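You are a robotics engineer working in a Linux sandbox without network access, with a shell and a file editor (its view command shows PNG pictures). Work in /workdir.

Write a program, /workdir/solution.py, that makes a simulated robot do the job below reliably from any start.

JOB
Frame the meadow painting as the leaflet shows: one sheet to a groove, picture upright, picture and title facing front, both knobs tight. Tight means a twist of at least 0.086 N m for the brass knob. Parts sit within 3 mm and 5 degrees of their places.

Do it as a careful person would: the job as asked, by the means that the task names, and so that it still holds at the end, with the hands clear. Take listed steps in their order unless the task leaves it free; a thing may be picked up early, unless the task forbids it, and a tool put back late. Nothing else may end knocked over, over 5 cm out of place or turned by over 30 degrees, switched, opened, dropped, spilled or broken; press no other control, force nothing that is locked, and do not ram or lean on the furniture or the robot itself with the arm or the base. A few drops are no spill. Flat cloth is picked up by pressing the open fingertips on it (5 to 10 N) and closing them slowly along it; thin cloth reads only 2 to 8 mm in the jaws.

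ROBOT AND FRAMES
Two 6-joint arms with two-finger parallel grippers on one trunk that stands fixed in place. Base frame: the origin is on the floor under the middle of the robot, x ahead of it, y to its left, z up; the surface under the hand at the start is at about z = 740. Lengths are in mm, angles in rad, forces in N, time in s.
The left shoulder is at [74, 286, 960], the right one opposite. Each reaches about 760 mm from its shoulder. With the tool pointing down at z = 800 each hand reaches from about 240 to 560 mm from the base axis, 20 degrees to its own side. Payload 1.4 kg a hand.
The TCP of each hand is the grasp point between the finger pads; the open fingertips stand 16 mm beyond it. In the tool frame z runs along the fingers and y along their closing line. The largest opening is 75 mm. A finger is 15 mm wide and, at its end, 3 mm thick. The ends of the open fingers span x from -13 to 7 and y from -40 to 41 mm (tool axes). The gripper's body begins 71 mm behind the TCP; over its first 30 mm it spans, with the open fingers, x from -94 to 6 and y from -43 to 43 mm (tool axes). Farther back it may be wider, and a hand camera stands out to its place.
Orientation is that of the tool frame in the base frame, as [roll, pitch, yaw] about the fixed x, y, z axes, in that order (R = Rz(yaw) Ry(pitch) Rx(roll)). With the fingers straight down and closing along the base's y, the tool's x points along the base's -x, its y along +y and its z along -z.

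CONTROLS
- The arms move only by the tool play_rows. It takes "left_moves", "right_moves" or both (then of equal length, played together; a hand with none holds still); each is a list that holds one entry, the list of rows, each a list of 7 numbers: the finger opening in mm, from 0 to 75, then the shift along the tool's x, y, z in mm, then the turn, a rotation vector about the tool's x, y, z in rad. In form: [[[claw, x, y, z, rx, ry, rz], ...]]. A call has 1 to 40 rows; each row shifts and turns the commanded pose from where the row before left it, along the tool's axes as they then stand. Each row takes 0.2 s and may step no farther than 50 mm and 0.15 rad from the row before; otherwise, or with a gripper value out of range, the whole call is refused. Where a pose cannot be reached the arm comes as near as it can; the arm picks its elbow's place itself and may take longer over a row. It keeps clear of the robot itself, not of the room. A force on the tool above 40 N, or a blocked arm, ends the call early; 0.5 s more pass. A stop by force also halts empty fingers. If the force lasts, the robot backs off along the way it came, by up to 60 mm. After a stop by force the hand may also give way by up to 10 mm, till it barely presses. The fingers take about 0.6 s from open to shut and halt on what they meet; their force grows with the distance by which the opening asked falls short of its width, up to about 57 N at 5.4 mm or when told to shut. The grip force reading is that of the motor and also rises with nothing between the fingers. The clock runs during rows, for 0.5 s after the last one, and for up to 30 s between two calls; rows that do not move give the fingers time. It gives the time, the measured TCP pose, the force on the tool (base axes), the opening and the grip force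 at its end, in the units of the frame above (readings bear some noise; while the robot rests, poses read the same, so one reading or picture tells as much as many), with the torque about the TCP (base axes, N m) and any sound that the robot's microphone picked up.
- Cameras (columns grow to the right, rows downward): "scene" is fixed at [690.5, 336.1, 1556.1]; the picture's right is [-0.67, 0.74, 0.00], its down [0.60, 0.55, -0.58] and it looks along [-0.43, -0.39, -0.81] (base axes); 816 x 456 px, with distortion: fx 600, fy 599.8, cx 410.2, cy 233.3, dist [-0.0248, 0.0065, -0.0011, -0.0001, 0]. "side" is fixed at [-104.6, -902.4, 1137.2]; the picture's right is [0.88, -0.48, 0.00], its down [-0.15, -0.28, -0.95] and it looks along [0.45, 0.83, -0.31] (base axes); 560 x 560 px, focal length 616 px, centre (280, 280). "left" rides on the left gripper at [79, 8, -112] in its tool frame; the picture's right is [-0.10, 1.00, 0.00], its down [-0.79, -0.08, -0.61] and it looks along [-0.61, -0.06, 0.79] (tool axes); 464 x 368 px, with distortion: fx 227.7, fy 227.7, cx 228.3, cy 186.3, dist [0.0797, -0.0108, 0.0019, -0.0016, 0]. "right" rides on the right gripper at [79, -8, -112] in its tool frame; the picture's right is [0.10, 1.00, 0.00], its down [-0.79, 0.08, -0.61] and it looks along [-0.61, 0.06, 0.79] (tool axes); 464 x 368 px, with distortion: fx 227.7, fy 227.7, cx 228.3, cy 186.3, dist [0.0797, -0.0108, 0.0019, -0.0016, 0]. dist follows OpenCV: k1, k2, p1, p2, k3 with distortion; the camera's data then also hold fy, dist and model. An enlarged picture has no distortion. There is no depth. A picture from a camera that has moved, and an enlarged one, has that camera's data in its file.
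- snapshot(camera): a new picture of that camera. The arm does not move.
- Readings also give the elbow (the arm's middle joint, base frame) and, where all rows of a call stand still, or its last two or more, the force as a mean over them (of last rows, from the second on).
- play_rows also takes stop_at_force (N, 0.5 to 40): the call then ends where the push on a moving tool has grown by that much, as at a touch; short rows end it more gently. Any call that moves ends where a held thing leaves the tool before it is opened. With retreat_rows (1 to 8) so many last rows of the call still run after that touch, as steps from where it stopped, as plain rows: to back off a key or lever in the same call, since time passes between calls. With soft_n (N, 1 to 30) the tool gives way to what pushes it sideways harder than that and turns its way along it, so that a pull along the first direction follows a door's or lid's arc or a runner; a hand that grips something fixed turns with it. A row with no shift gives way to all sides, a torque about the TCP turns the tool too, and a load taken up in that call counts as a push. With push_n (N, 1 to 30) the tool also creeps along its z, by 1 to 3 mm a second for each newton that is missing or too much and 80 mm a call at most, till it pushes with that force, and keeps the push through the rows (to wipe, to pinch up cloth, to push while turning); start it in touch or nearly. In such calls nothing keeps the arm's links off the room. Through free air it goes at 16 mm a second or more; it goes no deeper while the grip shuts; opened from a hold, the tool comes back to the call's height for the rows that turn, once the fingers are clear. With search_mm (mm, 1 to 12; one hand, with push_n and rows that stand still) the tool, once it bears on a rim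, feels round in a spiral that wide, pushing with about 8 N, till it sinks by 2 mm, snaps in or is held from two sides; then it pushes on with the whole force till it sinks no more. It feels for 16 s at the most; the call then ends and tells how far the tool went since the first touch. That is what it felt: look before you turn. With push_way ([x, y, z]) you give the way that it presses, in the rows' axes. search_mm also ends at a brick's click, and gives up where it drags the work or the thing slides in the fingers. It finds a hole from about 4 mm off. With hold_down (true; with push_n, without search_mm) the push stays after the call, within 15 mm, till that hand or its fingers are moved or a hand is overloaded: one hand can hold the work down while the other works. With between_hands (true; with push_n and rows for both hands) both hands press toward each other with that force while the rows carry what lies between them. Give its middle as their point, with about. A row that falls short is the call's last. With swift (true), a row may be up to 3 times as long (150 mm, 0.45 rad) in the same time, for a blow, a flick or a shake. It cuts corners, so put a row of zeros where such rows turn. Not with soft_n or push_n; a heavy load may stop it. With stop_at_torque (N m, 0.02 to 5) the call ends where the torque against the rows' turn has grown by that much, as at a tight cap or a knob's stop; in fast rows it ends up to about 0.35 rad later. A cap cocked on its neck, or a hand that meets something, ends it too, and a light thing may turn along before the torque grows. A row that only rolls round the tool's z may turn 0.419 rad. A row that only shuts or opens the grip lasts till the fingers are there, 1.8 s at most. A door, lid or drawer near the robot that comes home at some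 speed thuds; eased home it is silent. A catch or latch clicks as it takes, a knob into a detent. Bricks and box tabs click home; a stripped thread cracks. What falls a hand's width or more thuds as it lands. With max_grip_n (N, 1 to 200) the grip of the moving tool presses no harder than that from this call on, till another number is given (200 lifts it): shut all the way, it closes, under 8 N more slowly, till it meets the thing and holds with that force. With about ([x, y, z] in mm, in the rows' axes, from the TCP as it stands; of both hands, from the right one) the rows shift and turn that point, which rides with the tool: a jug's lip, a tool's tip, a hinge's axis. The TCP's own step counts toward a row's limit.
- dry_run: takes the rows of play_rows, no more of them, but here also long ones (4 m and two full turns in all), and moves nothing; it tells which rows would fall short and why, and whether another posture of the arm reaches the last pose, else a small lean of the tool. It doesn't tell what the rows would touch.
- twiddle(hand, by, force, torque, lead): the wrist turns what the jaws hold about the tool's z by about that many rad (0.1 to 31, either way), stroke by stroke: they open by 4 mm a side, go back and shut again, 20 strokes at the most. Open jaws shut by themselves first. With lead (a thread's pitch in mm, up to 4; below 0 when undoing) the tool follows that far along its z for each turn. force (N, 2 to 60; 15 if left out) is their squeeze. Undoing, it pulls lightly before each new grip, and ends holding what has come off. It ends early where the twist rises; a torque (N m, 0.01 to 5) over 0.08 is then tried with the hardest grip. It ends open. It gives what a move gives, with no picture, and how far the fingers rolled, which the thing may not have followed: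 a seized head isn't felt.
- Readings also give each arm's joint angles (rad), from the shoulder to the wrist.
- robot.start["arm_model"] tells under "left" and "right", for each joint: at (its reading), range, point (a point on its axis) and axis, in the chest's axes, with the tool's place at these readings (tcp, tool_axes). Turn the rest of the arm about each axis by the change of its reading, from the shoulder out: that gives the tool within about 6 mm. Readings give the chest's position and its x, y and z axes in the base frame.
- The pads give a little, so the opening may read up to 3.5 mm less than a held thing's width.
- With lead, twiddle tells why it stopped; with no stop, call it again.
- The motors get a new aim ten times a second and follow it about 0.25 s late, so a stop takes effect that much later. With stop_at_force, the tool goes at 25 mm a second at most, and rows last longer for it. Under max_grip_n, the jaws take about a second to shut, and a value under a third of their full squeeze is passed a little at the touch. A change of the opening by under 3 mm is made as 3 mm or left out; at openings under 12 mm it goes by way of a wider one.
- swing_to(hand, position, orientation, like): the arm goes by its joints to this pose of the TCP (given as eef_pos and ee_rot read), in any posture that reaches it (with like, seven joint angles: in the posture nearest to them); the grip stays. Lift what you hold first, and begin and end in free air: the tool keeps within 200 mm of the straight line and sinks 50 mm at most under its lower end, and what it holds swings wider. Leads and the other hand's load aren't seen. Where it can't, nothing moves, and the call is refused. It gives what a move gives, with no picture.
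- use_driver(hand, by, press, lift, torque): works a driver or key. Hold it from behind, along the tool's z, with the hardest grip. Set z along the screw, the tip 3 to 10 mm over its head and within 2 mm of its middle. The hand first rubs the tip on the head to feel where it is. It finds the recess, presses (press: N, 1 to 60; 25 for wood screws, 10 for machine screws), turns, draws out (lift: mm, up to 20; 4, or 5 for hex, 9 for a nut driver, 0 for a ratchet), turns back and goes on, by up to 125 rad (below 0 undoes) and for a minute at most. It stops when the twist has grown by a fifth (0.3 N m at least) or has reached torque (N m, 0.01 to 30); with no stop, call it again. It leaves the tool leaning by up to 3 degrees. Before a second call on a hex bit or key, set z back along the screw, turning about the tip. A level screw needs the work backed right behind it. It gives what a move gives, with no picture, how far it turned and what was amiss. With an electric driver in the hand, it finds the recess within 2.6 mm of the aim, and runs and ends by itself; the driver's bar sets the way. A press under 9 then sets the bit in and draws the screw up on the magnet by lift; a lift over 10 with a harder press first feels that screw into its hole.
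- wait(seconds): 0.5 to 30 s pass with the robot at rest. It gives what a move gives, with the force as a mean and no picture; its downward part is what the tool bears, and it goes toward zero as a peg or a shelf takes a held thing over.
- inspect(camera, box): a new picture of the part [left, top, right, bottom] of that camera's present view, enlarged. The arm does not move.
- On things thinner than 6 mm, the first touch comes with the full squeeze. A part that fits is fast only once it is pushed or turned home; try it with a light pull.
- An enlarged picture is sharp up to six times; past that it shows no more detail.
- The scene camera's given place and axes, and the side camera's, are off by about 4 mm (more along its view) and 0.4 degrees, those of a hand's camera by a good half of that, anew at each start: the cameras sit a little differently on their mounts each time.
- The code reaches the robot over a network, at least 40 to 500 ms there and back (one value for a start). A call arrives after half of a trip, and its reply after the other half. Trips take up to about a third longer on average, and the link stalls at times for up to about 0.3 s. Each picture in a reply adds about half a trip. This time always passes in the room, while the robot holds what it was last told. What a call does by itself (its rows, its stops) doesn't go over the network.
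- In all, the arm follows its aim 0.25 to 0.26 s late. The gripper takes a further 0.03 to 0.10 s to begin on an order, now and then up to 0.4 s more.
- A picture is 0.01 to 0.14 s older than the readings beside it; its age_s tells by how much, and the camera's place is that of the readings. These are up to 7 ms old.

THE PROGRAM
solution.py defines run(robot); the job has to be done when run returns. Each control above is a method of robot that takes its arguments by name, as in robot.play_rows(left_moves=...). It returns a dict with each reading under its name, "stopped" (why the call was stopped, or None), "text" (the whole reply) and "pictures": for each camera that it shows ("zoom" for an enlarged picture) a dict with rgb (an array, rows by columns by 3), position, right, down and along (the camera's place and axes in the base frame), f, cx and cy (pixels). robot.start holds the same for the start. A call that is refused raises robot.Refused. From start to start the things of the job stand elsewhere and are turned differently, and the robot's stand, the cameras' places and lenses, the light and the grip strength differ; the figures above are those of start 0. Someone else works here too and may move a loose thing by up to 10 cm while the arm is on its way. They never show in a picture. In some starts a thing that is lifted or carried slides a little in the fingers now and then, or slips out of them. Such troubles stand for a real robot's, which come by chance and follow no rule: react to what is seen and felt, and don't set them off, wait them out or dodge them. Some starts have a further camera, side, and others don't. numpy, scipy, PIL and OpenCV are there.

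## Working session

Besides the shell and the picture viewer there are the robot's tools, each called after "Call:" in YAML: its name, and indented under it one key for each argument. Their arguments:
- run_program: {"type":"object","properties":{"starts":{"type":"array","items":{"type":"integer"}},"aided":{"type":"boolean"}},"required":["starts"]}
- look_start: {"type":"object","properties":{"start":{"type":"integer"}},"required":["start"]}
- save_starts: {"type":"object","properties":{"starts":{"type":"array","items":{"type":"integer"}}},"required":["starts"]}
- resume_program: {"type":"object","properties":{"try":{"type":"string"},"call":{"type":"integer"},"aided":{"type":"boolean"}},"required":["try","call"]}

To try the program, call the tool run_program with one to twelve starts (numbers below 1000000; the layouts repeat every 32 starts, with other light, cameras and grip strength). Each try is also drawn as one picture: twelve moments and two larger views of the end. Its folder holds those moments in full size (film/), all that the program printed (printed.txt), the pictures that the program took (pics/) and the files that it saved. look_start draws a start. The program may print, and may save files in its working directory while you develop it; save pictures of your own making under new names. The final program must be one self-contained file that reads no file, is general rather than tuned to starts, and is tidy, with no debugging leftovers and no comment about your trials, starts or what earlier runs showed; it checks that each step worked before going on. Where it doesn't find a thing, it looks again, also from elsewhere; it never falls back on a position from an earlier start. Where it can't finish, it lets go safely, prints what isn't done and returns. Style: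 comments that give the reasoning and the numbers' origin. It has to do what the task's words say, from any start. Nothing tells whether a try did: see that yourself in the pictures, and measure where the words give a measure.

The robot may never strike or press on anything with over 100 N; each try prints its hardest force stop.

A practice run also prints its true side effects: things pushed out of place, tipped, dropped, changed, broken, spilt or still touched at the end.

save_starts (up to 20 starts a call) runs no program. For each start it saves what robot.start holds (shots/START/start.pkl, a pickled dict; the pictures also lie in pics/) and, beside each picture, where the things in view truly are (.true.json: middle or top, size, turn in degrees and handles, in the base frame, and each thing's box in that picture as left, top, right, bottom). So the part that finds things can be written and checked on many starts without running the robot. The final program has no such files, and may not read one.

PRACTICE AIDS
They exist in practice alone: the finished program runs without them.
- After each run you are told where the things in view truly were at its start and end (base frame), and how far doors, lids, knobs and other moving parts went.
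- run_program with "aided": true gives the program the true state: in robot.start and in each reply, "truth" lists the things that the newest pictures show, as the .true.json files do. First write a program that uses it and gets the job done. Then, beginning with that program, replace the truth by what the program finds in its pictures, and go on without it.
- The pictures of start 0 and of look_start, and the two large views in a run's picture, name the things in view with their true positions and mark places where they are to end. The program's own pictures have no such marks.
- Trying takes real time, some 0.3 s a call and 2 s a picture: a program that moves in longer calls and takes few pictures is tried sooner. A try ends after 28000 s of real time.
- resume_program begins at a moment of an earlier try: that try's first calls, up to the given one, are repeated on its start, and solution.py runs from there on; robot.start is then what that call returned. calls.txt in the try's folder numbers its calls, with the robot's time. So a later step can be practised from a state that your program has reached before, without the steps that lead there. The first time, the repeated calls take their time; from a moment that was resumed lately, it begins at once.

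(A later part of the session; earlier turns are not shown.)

```bash
cd /workdir; wc -l dev/src/*.py
```

```text
   235 dev/src/a_geom.py
   142 dev/src/b_shapes.py
   290 dev/src/c_vision.py
    96 dev/src/c_wscan.py
   154 dev/src/d_kin.py
   142 dev/src/e_grasps.py
   310 dev/src/f_bench.py
   309 dev/src/g_worker.py
   190 dev/src/h_find.py
   540 dev/src/i_job.py
    10 dev/src/z_run.py
  2418 total
```

```bash
cd /workdir; cat dev/src/g_worker.py
```

```text
# ---------------------------------------------------------------------------
# Moving and looking
# ---------------------------------------------------------------------------

HAND_DOUBT = spread(1.1, 0.2)  # twice what the fitted flaws typically leave of a hand's error
FIXED_DOUBT = spread((2, 2, 3), 0.1)  # and what is left of a fixed camera's, once it is set right
DOWN = turn(Y, 180)
PARKED = {"left": shift(235, 400, 1015) @ DOWN, "right": shift(235, -430, 1015) @ DOWN}


def lying(mm, degrees):
    """The doubt about a thing that stands on the table."""
    return spread((mm, mm, 0), (0, 0, degrees))


class Worker(Bench):
    """The bench together with the robot that works on it."""

    def __init__(self, robot):
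        super().__init__(robot.start)
        self.robot, self.reply = robot, robot.start
        self.lenses = {camera: Lens(data) for camera, data in robot.start["pictures"].items()}
        self.fixed = [camera for camera in self.lenses if camera not in HANDS]
        self.grasp = {}  # with which each part was last taken
        self.failures = 0  # of the present step

    def note(self, reply):
        self.reply = reply
        for hand, arm in self.arms.items():
            arm.joints, arm.opening = arm.inverse(arm.reading(reply))[0], round(reply[hand + "_gripper_width"])

    def play(self, arm, aims, **limits):
        """Command these poses, a row each."""
        for first in range(0, len(aims), 40):
            rows, reached = [], arm.aim
            for aim in aims[first:first + 40]:
                # The robot rounds a row to 0.1 mm and 0.01 degrees; counting on from that keeps it from adding up.
                step = untwist(inv(reached) @ aim)
                rows.append([float(arm.claw), *step[:3].round(1).tolist(), *((step[3:] / DEG).round(2) * DEG).tolist()])
                reached = reached @ twist(np.array(rows[-1][1:]))
            self.note(self.robot.play_rows(**{arm.hand + "_moves": [rows]}, **limits))
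            arm.aim = reached
            stopped = self.reply["stopped"] or apart(arm.aim, arm.reading(self.reply))[0] > 30 and "it fell short"
            if stopped:
                arm.aim, arm.goal, arm.trim = arm.reading(self.reply), arm.joints, np.zeros(3)
            for each in self.arms.values():
                for name in self.things(each.hand):
                    if each.claw == 0 and not self.grips(each, self.grasp[name]):
                        self.put(name, shift(*self.pose(name)[:2, 3], TABLE_Z) @ rests(SHAPES[name])[0])
                        self.lost.add(name)
                        raise Trouble(f"the {name} slipped out of the {each.hand} hand")
            if stopped:
                raise Trouble(f"the {arm.hand} hand was stopped: {stopped}")

    def grips(self, arm, grasp):
        """Whether the opening suits this grasp. The pads give by up to 3.5 mm, on a sheet by 1 mm."""
        return max(grasp.widths[0] - 4.5, 0.5) < self.reply[arm.hand + "_gripper_width"] < grasp.widths[0] + 2.5

    def follow(self, arm, postures, stride=32.0, **limits):
        """Go through the postures in rows of `stride` mm at most, and of 0.13 rad, which is near the limit."""
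        way = [arm.inverse(arm.aim)[0]]
        for posture in postures:
            fine = arm.forward(np.linspace(way[-1], posture, 9))
            steps = untwist(inv(fine[:-1]) @ fine[1:]) * 8
            rows = max(np.linalg.norm(steps[:, :3], axis=1).max() / stride,
                       np.linalg.norm(steps[:, 3:], axis=1).max() / min(0.13, stride / 100))
            way += list(np.linspace(way[-1], posture, int(rows) + 2)[1:])
        self.play(arm, arm.forward(np.array(way[1:])), **limits)

    def glide(self, arm, *poses, stride=10.0, **limits):
        """Take the tool along straight lines through these true poses."""
        way = [arm.pose(arm.goal)]
        for pose in poses:
            far, angle = apart(way[-1], pose)
            count = int(max(far / stride, angle / 7.2)) + 1
            way += [blend(way[-1], pose, (k + 1) / count) for k in range(count)]
        postures = arm.solve(shift(*arm.trim) @ np.array(way[1:]))
        if arm.room(postures).min() < -0.02:
            raise Trouble(f"the {arm.hand} hand cannot reach there")
        arm.goal = arm.solve(poses[-1])[0]
        self.follow(arm, postures, 1.5 * stride, **limits)
        for pose in poses:
            loop = [k for k, old in enumerate(arm.trail) if max(apart(old, pose)) < 2]
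            arm.trail = arm.trail[:loop[0] + 1] if loop else arm.trail + [pose]

    def retreat(self, arm):
        """Back out by the way that the hand came in."""
        if arm.claw == 0 and arm.opening > 0 and not self.things(arm.hand):
            self.set_claw(arm, min(arm.opening + 8, 75))
        trail, arm.trail, arm.ahead, arm.goal, arm.trim = arm.trail[::-1], [], [], arm.joints, np.zeros(3)
        self.glide(arm, arm.pose(), *trail, stride=5)

    def settle(self, arm, pose, tolerance, point=(0, 0, 0), run_up=(), rounds=5):
        """Glide to the pose and trim the command till the readings put that point of the tool where it belongs.

        Friction holds the joints back by up to 2 mm against the way they go, so a run-up in the direction of the
        move that follows makes the trim hold good for that move.
        """
        miss = np.zeros(3)
        for _ in range(rounds):
            # The joints stick and slip by about a millimetre, so the whole miss would overshoot.
            arm.trim = np.clip(arm.trim + 0.7 * miss, -10, 10)
            self.glide(arm, *run_up, pose, stride=4)
            miss = carry(pose, point) - carry(arm.pose(), point)
            if np.linalg.norm(miss * (1, 1, 0.5)) < tolerance:  # height matters least
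                return
            if np.linalg.norm(miss + arm.trim) > 13:
                raise Trouble(f"something is in the way of the {arm.hand} hand")

    def relax(self, arm):
        """Command the hand to where it is, so that it no longer presses."""
        arm.trim = np.zeros(3)
        self.glide(arm, arm.pose(), stride=4)

    def go(self, arm, posture):
        """Go to a posture round all things, if there is a way."""
        route = self.path(arm, posture)
        if route is not None:
            arm.slack, arm.trim, arm.goal, arm.trail, arm.ahead = np.eye(4), np.zeros(3), posture, [], []
            # The arm trails its command and would cut corners, so it rests for a row at each.
            self.follow(arm, np.repeat(route[1:], 2, axis=0))
            arm.trail = [arm.pose(posture)]
        return route is not None

    def park(self, arm):
        home = arm.inverse(PARKED[arm.hand])[0]
        return np.abs(home - arm.joints).max() < 0.05 or self.go(arm, home)

    def travel(self, arm, posture):
        """Go to a posture. The other hand is sent home if it is in the way."""
        if not (self.go(arm, posture) or (self.park(self.other(arm)) and self.go(arm, posture))):
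            raise Trouble(f"no free way for the {arm.hand} hand")

    def make_way(self, arm, tools):
        """Send the other hand home if it is near any of these poses of the tool."""
        other = self.other(arm)
        postures = arm.solve(np.array(tools))
        if arm.room(postures).min() < 0:
            raise Trouble(f"the {arm.hand} hand cannot reach there")
        middles, radii = self.company(arm, postures)
        if (between(middles, *self.company(other)) - radii).min() < 25:
            self.park(other)

    def set_claw(self, arm, opening, **limits):
        arm.claw = opening
        self.play(arm, [arm.aim, arm.aim], **limits)

    # Looking -----------------------------------------------------------------

    def lens(self, camera):
        arm = self.arms.get(camera)
        return self.lenses[camera].at(arm.pose() @ arm.camera()) if arm else self.lenses[camera]

    def picture(self, camera, focus=None):
        """A new picture with its true pose, enlarged on the points of the focus if they fill little of it."""
        lens = self.lens(camera)
        pixels = np.array([(0, 0), lens.size]) if focus is None else lens.pixels(carry(inv(lens.pose), focus))
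        low, high = np.clip(pixels.min(axis=0) - 8, 0, lens.size), np.clip(pixels.max(axis=0) + 8, 0, lens.size)
        # Past four times, the edges are wider than the fit's reach.
        half = lens.size * np.clip(((high - low) / lens.size).max(), 0.25, 1) / 2
        middle = np.clip((low + high) / 2, half, lens.size - half)
        if half[0] < 0.42 * lens.size[0]:
            box = [int(edge) for edge in (*(middle - half), *(middle + half))]
            picture = Picture(self.robot.inspect(camera=camera, box=box)["pictures"]["zoom"])
        else:
            picture = Picture(self.robot.snapshot(camera=camera)["pictures"][camera])
        if camera in HANDS:
            # The arm creeps on after a move; the picture's own place is the newest reading.
            arm = self.arms[camera]
            arm.joints = arm.inverse(picture.pose @ inv(arm.eye))[0]
        picture.pose = self.lens(camera).pose
        return picture

    def view(self, camera, lens, names, eye=None):
        """The view of these things through a lens. Unless its chain is given, a hand's camera rides on the hand."""
        eye = eye or ([camera, self.arms[camera].camera()] if camera in HANDS else [lens.pose, camera])
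        screens = [(SHAPES[name], self.chain(name)) for name in self.holder if name not in names]
        for hand, arm in self.arms.items():
            if hand == camera:
                screens.append((hand_shape(arm.opening), eye + [inv(arm.camera())]))
            else:
                middles, radii = arm.balls(arm.joints[None], hand_balls(arm.opening)[-6:])
                screens.append((Balls(middles[0], radii), []))
                screens.append((hand_shape(arm.opening), [hand if self.things(hand) else arm.pose()]))
        return View(lens, eye, {name: (SHAPES[name], self.chain(name)) for name in names}, screens)

    def all_poses(self):
        return {**self.poses, **{hand: arm.pose() for hand, arm in self.arms.items()}}

    def match(self, views, doubts):
        """Fit the views' bodies, of which the first is the one that matters most."""
        eyes = {link: FIXED_DOUBT if link in self.fixed else HAND_DOUBT
                for view in views for link in view.camera if isinstance(link, str)}
        poses, doubts = {**dict.fromkeys(eyes, np.eye(4)), **self.all_poses()}, {**eyes, **doubts}
        name, *around = views[0].bodies
        fit = Fit(poses, doubts, views).solve(name)
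        if fit.support(name) > 0.72 and not fit.misses(*around):
            return fit
        # Things slip and get pushed, so they are also sought farther off; that needs clearly better evidence.
        wider = Fit(poses, {thing: (5 if thing == name else 3.5) * doubt for thing, doubt in doubts.items()}, views)
        return wider if wider.solve(name).score() > fit.score() + 8 else fit

    def believe(self, fit):
        """Take over the fitted poses, unless the first body, or the others as a whole, are not there."""
        first, *others = fit.bodies
        # A wooden part that has turned or slid along itself still shows half of its edges; so does one in bad light.
        missing = [first] * fit.misses(first, share=0.45 if self.failures % 2 or first in FAINT else 0.62)
        missing += others[:fit.misses(*others)]
        if missing:
            self.lost |= {name for name in missing if self.holder[name] not in HANDS}
            raise Trouble(f"the {missing[-1]} is not where it should be")
        for name in fit.free:
            if name in HANDS:
                arm = self.arms[name]
                arm.slack = rigid(fit[name] @ inv(fit.prior[name]) @ arm.slack)
            elif name in self.poses:
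                self.poses[name] = fit[name]

    def look(self, cameras, doubts, focus=None, beside=()):
        """Correct the doubted things' poses by those cameras that show the first of them, or else by the fixed ones."""
        names = [name for name in dict.fromkeys([*doubts, *beside]) if name in SHAPES]

        def shows(camera):
            view = self.view(camera, self.lens(camera), names[:1], [self.lens(camera).pose])
            view.trace(self.all_poses(), 2)
            return len(view.seen) >= 15

        cameras = list(filter(shows, cameras)) or list(filter(shows, self.fixed))
        if cameras:
            self.believe(self.match([self.view(camera, self.picture(camera, focus), names) for camera in cameras], doubts))

    def watch(self, arm, target, cost, limit=np.inf):
        """Take the arm's camera to look at the target from where the cost, a function of its lens, is low."""
        joints, cameras = self.lookouts(arm, target, (170, 400))
        efforts = np.linalg.norm((joints - arm.joints) * LEVERS, axis=1) / 4000
        efforts += np.linalg.norm(target - cameras[:, :3, 3], axis=1) / 400
        pick = np.argsort(efforts + self.random.random(len(efforts)))[:90]
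        costs = {k: cost(self.lenses[arm.hand].at(cameras[k])) for k in pick}
        best = sorted((k for k in pick if costs[k] < limit), key=lambda k: costs[k] + efforts[k])
        return any(self.go(arm, joints[k]) for k in best[:5])

    # Finding the arms' flaws -------------------------------------------------

    def survey(self, views=9):
        """Look at the three large things from postures that differ as much as they can, and fit the flaws to that."""
        bases, sightings = ("foot", "board", "rack"), []
        for arm in self.arms.values():
            choice = np.concatenate([self.lookouts(arm, self.pose(base)[:3, 3], (210, 380))[0] for base in bases])
            been = [arm.joints]
            while len(been) <= views and len(choice):
                novelty = cdist(choice, been).min(axis=1)
                # The first looks stay close to home, while little is known.
                pick = novelty.argmin() if len(been) == 1 else np.argsort(-novelty)[len(choice) // (4 * len(been))]
                posture, choice = choice[pick], np.delete(choice, pick, axis=0)
                if not self.go(arm, posture):
                    continue
                been.append(posture)
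                sightings += self.sight(arm, bases, spread(9, 3) if sum(s[0] is arm for s in sightings) < 6 else spread(3, 1))
                self.fit_flaws(bases, sightings)
            self.park(arm)
        return all(sum(s[0] is arm for s in sightings) >= 6 for arm in self.arms.values())

    def family(self, base):
        """A thing and the parts on it that show firm edges; the sheets lean in their slots."""
        return [base] + [name for name in self.things(base) if name not in SHEETS]

    def sight(self, arm, bases, doubt):
        """For each large thing in a new picture: arm, joints, its name, the camera's pose from it, and that pose's weight."""
        picture, sightings = self.picture(arm.hand), []
        view = self.view(arm.hand, picture, [name for base in bases for name in self.family(base)])
        whole = Fit(self.all_poses(), {arm.hand: doubt, **dict.fromkeys(bases, lying(2, 0.7))}, [view]).solve()
        for base in bases:
            views = [self.view(arm.hand, picture, self.family(base))]
            fit = Fit(whole.poses(), {arm.hand: spread(5, 1.5)}, views).refine(views, self.family(base))
            if sum(fit.count.values()) > 45 and fit.support(base) > 0.4:
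                covariance = fit.root(arm.hand) @ fit.root(arm.hand).T + spread(0.3, 0.07) ** 2
                sightings.append((arm, arm.joints, base, inv(fit[base]) @ fit[arm.hand] @ arm.camera(),
                                  np.linalg.inv(np.linalg.cholesky(covariance))))
        return sightings

    def fit_flaws(self, bases, sightings):
        """Least squares on both arms' flaws and the places of the large things."""
        if not sightings:
            return
        size, loose = FLAWS.size, lying(8, 3)[:, [0, 1, 5]]

        def unpack(z):
            flaws = {hand: FLAWS + FLAW_SPREAD * z[k * size:(k + 1) * size].reshape(FLAWS.shape) for k, hand in enumerate(HANDS)}
            return flaws, {base: self.poses[base] @ twist(loose @ part) for base, part in zip(bases, z[2 * size:].reshape(-1, 3))}

        def misses(z):
            (flaws, poses), found = unpack(z), [z]
            for hand, arm in self.arms.items():
                mine = [s[1:] for s in sightings if s[0] is arm]
                if mine:
                    joints, names, cameras, weights = zip(*mine)
                    seen = np.array([poses[name] for name in names]) @ np.array(cameras) @ inv(arm.eye @ twist(flaws[hand][4]))
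                    miss = np.einsum("nij,nj->ni", weights, untwist(inv(seen) @ arm.model(np.array(joints), flaws[hand])))
                    # A wrong sighting, or one of a thing that was moved, loses its say.
                    found.append((miss / (1 + (miss ** 2).sum(axis=1, keepdims=True) / 15) ** 0.35).ravel())
            return np.concatenate(found)

        known = [np.divide(arm.flaws - FLAWS, FLAW_SPREAD, out=np.zeros_like(FLAWS), where=FLAW_SPREAD > 0) for arm in self.arms.values()]
        flaws, poses = unpack(least_squares(misses, np.r_[np.ravel(known), np.zeros(3 * len(bases))], max_nfev=12).x)
        self.poses.update(poses)
        for hand, arm in self.arms.items():
            arm.flaws = flaws[hand]
```

```bash
cd /workdir; sed -n 1,300p dev/src/i_job.py
```

```text
# ---------------------------------------------------------------------------
# Taking, handing over and fitting the parts
# ---------------------------------------------------------------------------

AWAY = shift(z=-BACK_OFF)
# The play of the parts in the frame. An upright has 0.4 mm in its mortise, and tilts at a touch.
PLAY = {**dict.fromkeys(POSTS, spread((0.3, 0.3, 0.15), (0.6, 0.5, 1))), "bottom rail": spread(0.3, 0.2),
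        "top rail": spread((1, 1, 0.3), (0.3, 0.5, 0.5))}
# How far from its seat a part may be when it has been let go.
LEEWAY = {**dict.fromkeys(SEATS, spread((1, 1, 1.5), 0.7)), "bottom rail": spread((1.5, 0.5, 1.5), (0.5, 6, 0.7)),
          **dict.fromkeys(SHEETS, spread((0.4, 0.6, 4), (0.7, 0.2, 0.3)))}
TIGHT = 0.086  # N m
# On a knob the pads slip at 0.0055 N m for each newton of grip: the light grip gives 0.07 N m, the first firm one 0.2.
LIGHT_GRIP, FIRM_GRIPS = 12, [36] * 8 + [45] * 4 + [200] * 4


def vagueness(information):
    """The doubt in mm that this information leaves about some spots. Their height matters least."""
    return np.sqrt(np.einsum("sii,i->s", np.linalg.inv(information + np.eye(3) / 3 ** 2), [1, 1, 0.25]).mean())


def around(points, reach):
    return np.concatenate([points + corner for corner in itertools.product((-reach, reach), repeat=3)])


class Fitter(Seeker):

    def __init__(self, robot):
        super().__init__(robot)
        self.tight = set()  # the knobs that have been tightened

    def hold(self, name):
        """The present hold on a part, as a list of one grasp."""
        return Grasps(inv(self.poses[name]), self.grasp[name].widths, 0, self.grasp[name].fits)

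    def slide(self, name):
        """The doubt about a held part: flat pads let it slide along them and turn about their closing line."""
        hold = inv(self.poses[name])
        turns, zero = hold[:3, :3], np.zeros((3, 3))
        adjoint = np.block([[turns, np.cross(np.eye(3), hold[:3, 3]) @ turns], [zero, turns]])
        return adjoint @ spread((1.5, 0.4, 1.5), (0.3, 1.3, 0.4))

    def loose(self, name):
        """The doubts about a part that is not in a hand, and about what it stands on."""
        holder = self.holder[name]
        if holder is None:
            return {name: lying(2.5, 1) if name == "foot" else spread(2, 2)}
        if name in SHEETS:
            # The fingers set a sheet upright as they shut, so its lean does not matter.
            return {holder: lying(2, 0.6)}
        return {name: PLAY[name] if name in POSTS else lying(2, 2), holder: lying(2, 0.6)}

    def take(self, arm, name, grasp):
        tool, width = grasp.tools[0], grasp.widths[0]
        start = self.pose(name) @ tool
        self.make_way(arm, [start @ AWAY, start, shift(z=LIFT) @ start])
        self.set_claw(arm, open_width(name, width))
        self.travel(arm, arm.solve(start @ AWAY)[0])
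        holder, focus = self.holder[name], around(carry(self.pose(name), SHAPES[name].corners), 20)
        self.look([arm.hand], self.loose(name), focus, self.family(holder) if holder else ())
        self.close_on(arm, name, grasp)
        if name != "foot":
            arm.trail = [shift(z=LIFT) @ arm.pose(arm.goal)]
            self.glide(arm, *arm.trail, stride=5)

    def close_on(self, arm, name, grasp):
        target = self.pose(name) @ grasp.tools[0]
        self.settle(arm, target @ shift(z=-0.8 * BACK_OFF), 1.5, run_up=[target @ AWAY])
        self.settle(arm, target, 1.0, rounds=3)
        pose = self.pose(name)
        self.set_claw(arm, 0, max_grip_n=200)
        if not self.grips(arm, grasp):
            self.lost |= set() if self.holder[name] in HANDS else set(self.loose(name))
            raise Trouble(f"the {arm.hand} hand missed the {name}")
        # The pads centre the part between them and turn its faces their way.
        tool = grasp.tools[0]
        off = untwist(inv(arm.pose()) @ pose @ tool) * (1, 0, 1, 0, 1, 0)
        face = Y if name in KNOBS else tool[:3, 1].round() @ tool[:3, :3]
        self.put(name, twist(off) @ shift(z=16) @ frame(rot(np.cross(face, Y))) @ shift(z=-16) @ inv(tool), arm.hand)
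        self.grasp[name], arm.trail = grasp, []

    def let_go(self, arm, name, holder, room=75):
        pose, width = self.pose(name), self.grasp[name].widths[0]
        self.set_claw(arm, min(open_width(name, width), width + room))
        self.put(name, pose if holder is None else inv(self.pose(holder)) @ pose, holder)
        self.back_off(arm)

    def back_off(self, arm):
        arm.trail, arm.ahead = [arm.pose(arm.goal) @ AWAY], []
        self.glide(arm, *arm.trail, stride=6)

    def hand_over(self, giver, name, grasp, pose):
        taker = self.other(giver)
        self.travel(giver, giver.solve(pose @ inv(self.poses[name]))[0])
        self.set_claw(taker, open_width(name, grasp.widths[0]))
        self.travel(taker, taker.solve(self.pose(name) @ grasp.tools[0] @ AWAY)[0])
        self.look(HANDS, {name: self.slide(name), giver.hand: HAND_DOUBT})
        width = self.grasp[name].widths[0]
        self.close_on(taker, name, grasp)
        self.set_claw(giver, open_width(name, width))
        self.back_off(giver)

    # Fitting -----------------------------------------------------------------

    def site(self, name, side=0):
        """The foot's pose. For what goes on the uprights, it is turned and shifted as their tops are, or one side's."""
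        foot, seat = self.pose("foot"), SEATS[name]
        if not seat[2, 3]:
            return foot
        side = np.sign(seat[1, 3]) or side
        tops = np.array([carry(self.poses[post], (0, 0, seat[2, 3] + DEPTHS[name])) for post in POSTS])
        middle, across = (1 - side, 1 + side) @ tops / 2, np.arctan2(*(tops[1] - tops[0])[:2]) / DEG
        return foot @ level(*middle[:2], 0, -across) @ shift(-FRAME_X, -side * POST_Y)

    def framework(self, name, doubt):
        """This doubt about a part, and the doubts about the foot and the other wooden parts on it."""
        for post in set(POSTS) & set(self.things("foot")):
            # Left alone an upright settles, so what was last seen of its tilt only counts in part.
            self.poses[post] = blend(SEATS[post], self.poses[post], 0.6)
        others = [part for part in self.things("foot") if part in PLAY and part != name]
        return {name: doubt, "foot": lying(1.2, 0.4), **{part: PLAY[part] for part in others}}

    def measure(self, arm, name):
        """Fit the held part and the frame. The free hand looks from new sides till no direction is left in doubt."""
        observer, doubts = self.other(arm), self.framework(name, self.slide(name))
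        spots, views, known, fit = carry(self.pose(name), SPOTS[name]), [], np.zeros((1, 3, 3)), None

        def promise(camera, lens):
            return self.view(camera, lens, list(doubts), [lens.pose]).insight(self.all_poses(), name, spots)

        def shoot(camera):
            picture = self.picture(camera, around(spots, 26))
            # The observer may move on, so each of its pictures has an error of its own.
            eye = [picture.pose, f"picture {len(views)}"] if camera == observer.hand else None
            views.append(self.view(camera, picture, list(doubts), eye))

        for camera in (arm.hand, observer.hand, *self.fixed):
            told = promise(camera, self.lens(camera))
            if np.einsum("sii->s", told).max() > 3:  # a fifth of what a good view tells
                shoot(camera)
                known = known + told
        for _ in range(3):
            # Two good views that are 40 degrees apart leave 0.8 mm.
            if vagueness(known) > (0.55 if self.failures else 0.8) and self.watch(
                    observer, spots.mean(axis=0), lambda lens: 4 * vagueness(known + promise(observer.hand, lens)),
                    limit=4 * 0.85 * vagueness(known)):
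                shoot(observer.hand)
            elif fit:
                break
            if not views:
                raise Trouble(f"no camera can see the {name}")
            fit = self.match(views, {**doubts, arm.hand: HAND_DOUBT})
            known = sum(view.insight(fit.poses(), name, spots, found=True) for view in views)
        self.believe(fit)

    def tools(self, name, poses, side=0):
        """The tool's poses at which the held part has these poses in the frame of its site."""
        return self.site(name, side) @ np.array(poses) @ inv(self.poses[name])

    def steer(self, arm, name, *poses, side=0, stride=2):
        self.glide(arm, *self.tools(name, poses, side), stride=stride)

    def aim_at(self, arm, name, start, pose, point, side=0, check=None):
        """Come from the start and bring that point of the part to where it is at this pose, as the cameras see it."""
        onward, miss = unit(pose[:3, 3] - start[:3, 3]), np.inf
        for _ in range(4):
            first, last = self.tools(name, [start, pose], side)
            self.settle(arm, last, 0.7, carry(self.poses[name], point), [first])
            if np.linalg.norm(miss) < 2:  # so small a correction needs no new look
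                return
            self.measure(arm, name)
            if check:
                check()
            miss = carry(inv(self.site(name, side)) @ self.pose(name), point) - carry(pose, point)
            if np.linalg.norm(np.cross(miss, onward)) < 0.8 and abs(miss @ onward) < 1.5:
                return

    def lag(self, arm, onward):
        """How far the hand stays short of where it was sent, along a direction in the foot's frame."""
        return (arm.pose(arm.goal) - arm.pose())[:3, 3] @ self.pose("foot")[:3, :3] @ onward

    def above(self, name):
        """Height of a part over its seat."""
        return (inv(self.pose("foot")) @ self.pose(name))[2, 3] - SEATS[name][2, 3]

    def insert(self, arm, name, way):
        """Lower a part with tenons or holes into its seat. Their chamfers catch it from 1.9 mm off."""
        depth, seat = DEPTHS[name], shift(z=SEATS[name][2, 3] - way[-1][2, 3]) @ way[-1]
        self.aim_at(arm, name, shift(z=depth + 10) @ seat, shift(z=depth + 3) @ seat, np.mean(SPOTS[name], axis=0))
        # The arm gives 2 mm for each newton, so going past the rim or the seat only presses lightly.
        inside = shift(z=depth - 7) @ seat
        self.steer(arm, name, inside)
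        if self.above(name) > depth - 2.7:
            # Friction can hold a chamfer on the rim; a small circle works it loose.
            self.steer(arm, name, *(shift(*rot(k * Z) @ (3.5, 0, -2)) @ inside for k in range(7)), inside)
        if self.above(name) > depth - 1.7:
            # A knob that has caught its thread would lift the frame, so it takes a look to say that it is not on.
            self.measure(arm, name)
            if self.above(name) > depth - 1.7:
                raise Trouble(f"the {name} did not go in")
        if name not in KNOBS:
            self.steer(arm, name, shift(z=-4) @ seat, stride=2.5)
            self.measure(arm, name)
            if self.above(name) > 1.7:
                raise Trouble(f"the {name} did not go home")
        self.steer(arm, name, shift(z=-1) @ way[-1])

    def thread(self, arm, name, mouth, gate, width):
        """Get a part in between the uprights, where it has 1 mm of room a side at most.

        Tipped by 5 degrees, it goes in by one corner; that pushes its upright aside to make room for the other. At
        the pose `mouth` the part's leading edge lies along the y of the `gate`, and it goes on against the gate's z.
        """
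        def tipped(side, out, height, degrees=5):
            corner = side * width / 2
            return gate @ shift(0, corner + side * out, height) @ turn(X, -degrees * side) @ shift(0, -corner) @ inv(gate) @ mouth

        def corner(side):
            return carry(inv(mouth) @ gate, (0, side * width / 2, 0))

        def advance(pose, side):
            self.steer(arm, name, pose, side=side)
            if self.lag(arm, -gate[:3, 2]) > 3.8:  # friction alone makes up to 2 mm
                raise Trouble(f"a corner of the {name} met an upright")

        def check(side, depth):
            post = POSTS[side > 0]
            across, _, height = carry(inv(self.pose(post) @ inv(SEATS[post]) @ gate) @ self.pose(name), corner(side))
            if height > -depth or name in SHEETS and abs(across) > GROOVE_PITCH / 2:
                raise Trouble(f"a corner of the {name} missed its way")

        side = max((-1, 1), key=lambda side: arm.room(arm.solve(self.tools(name, [tipped(side, -2.5, 4)])))[0])
        self.steer(arm, name, tipped(side, 0, 12, 0), stride=10)
        self.aim_at(arm, name, tipped(side, -2.5, 11), tipped(side, -2.5, 4), corner(side), side)
        advance(tipped(side, -2.5, -4.5), side)
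        self.aim_at(arm, name, tipped(side, 1.5, -3), tipped(side, 1.5, -6), corner(-side), -side, lambda: check(side, 2.5))
        advance(tipped(side, 1.5, -14.5), -side)
        self.steer(arm, name, tipped(side, 1, -20, 1))
        self.measure(arm, name)
        check(side, 10)
        check(-side, 10)

    def fit_sheet(self, arm, name, way):
        mouth = shift(z=DEPTHS[name]) @ SEATS[name]
        self.thread(arm, name, mouth, mouth, SHEET_WIDTH)
        tips = carry(self.tools(name, way[-1]), [(-6, 0, 16), (6, 0, 16)])[:, 2].min()
        # However the sheet sits in the fingers, their tips stop just above the sheets that are in.
        end = shift(z=FOOT_Z + RAIL_FLOOR + SHEET_HEIGHT + 3.5 - tips) @ way[-1]
        self.steer(arm, name, shift(z=-30) @ mouth, end, stride=7)

    def fit_rail(self, arm, name, way):
        corners = carry(way[1], SHAPES[name].corners)
        lead = corners[corners[:, 0].argmax()]
        gate = shift(FRAME_X - 16, 0, lead[2]) @ turn(Y, -90)
        self.thread(arm, name, shift(FRAME_X - 16 - lead[0]) @ way[1], gate, RAIL_LENGTH)
        self.steer(arm, name, way[1], shift(z=12) @ way[-1], stride=3)
        self.aim_at(arm, name, shift(z=12) @ way[-1], shift(z=5) @ way[-1], (0, 0, -RAIL_TENON))
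        self.steer(arm, name, shift(z=-1) @ way[-1])
        self.set_claw(arm, open_width(name, 32))
        # The front finger follows the rail up to where its front face belongs, which pushes the tenon into the slot.
        tool = inv(self.pose("foot")) @ arm.pose()
        tip = min(carry(tool, [(0, side * arm.opening / 2, 16) for side in (-1, 1)]), key=lambda tip: tip[0])
        self.glide(arm, *(self.pose("foot") @ shift(x, 0, 7 - tip[2]) @ tool for x in (2, FRAME_X - 14 - tip[0])), stride=1.5)

    def fit_part(self, arm, name):
        way = ways(name)[self.fitting(arm, name, self.hold(name))[:, 0].argmax()]
        tools = self.tools(name, way)
        tools = np.r_[tools, tools[-1:] @ AWAY]
        self.make_way(arm, tools)
        self.travel(arm, arm.solve(tools[0])[0])
        arm.ahead = arm.solve(tools)
        self.measure(arm, name)
        (self.fit_sheet if name in SHEETS else self.fit_rail if name == "bottom rail" else self.insert)(arm, name, way)
        self.let_go(arm, name, "foot", 14)
        self.check(name)

    def check(self, name):
        """See how a part sits that should now be in its seat."""
        self.poses[name] = shift(z=THREAD * (name in KNOBS)) @ SEATS[name]
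        focus = around(carry(self.pose(name), SHAPES[name].corners), 12)
        self.look(self.lenses, self.framework(name, LEEWAY[name]), focus)

    def press(self, name):
        """Press a part home with shut fingertips: from 7 mm past its seat, the soft arm does so with about 4 N."""
        way = np.array([shift(z=z) @ SEATS[name] for z in (-7, 0, max(self.above(name), 0) + 10)])
        ease, arm, push = self.choose(PRESSES[name], {arm: self.ease(arm, name, self.pose("foot") @ way[1:], PRESSES[name])
                                                      for arm in self.arms.values()})
        if ease <= 0:
            raise Trouble(f"no hand can press the {name} home")
        end, _, start = self.pose("foot") @ way @ push.tools[0]
        self.make_way(arm, [start @ AWAY, start, end])
        self.set_claw(arm, 0)
        self.travel(arm, arm.solve(start @ AWAY)[0])
        self.look([arm.hand], self.framework(name, LEEWAY[name]))
        end, _, start = self.pose("foot") @ way @ push.tools[0]
        self.settle(arm, start, 1)
        self.glide(arm, end, stride=3)
        self.retreat(arm)
```

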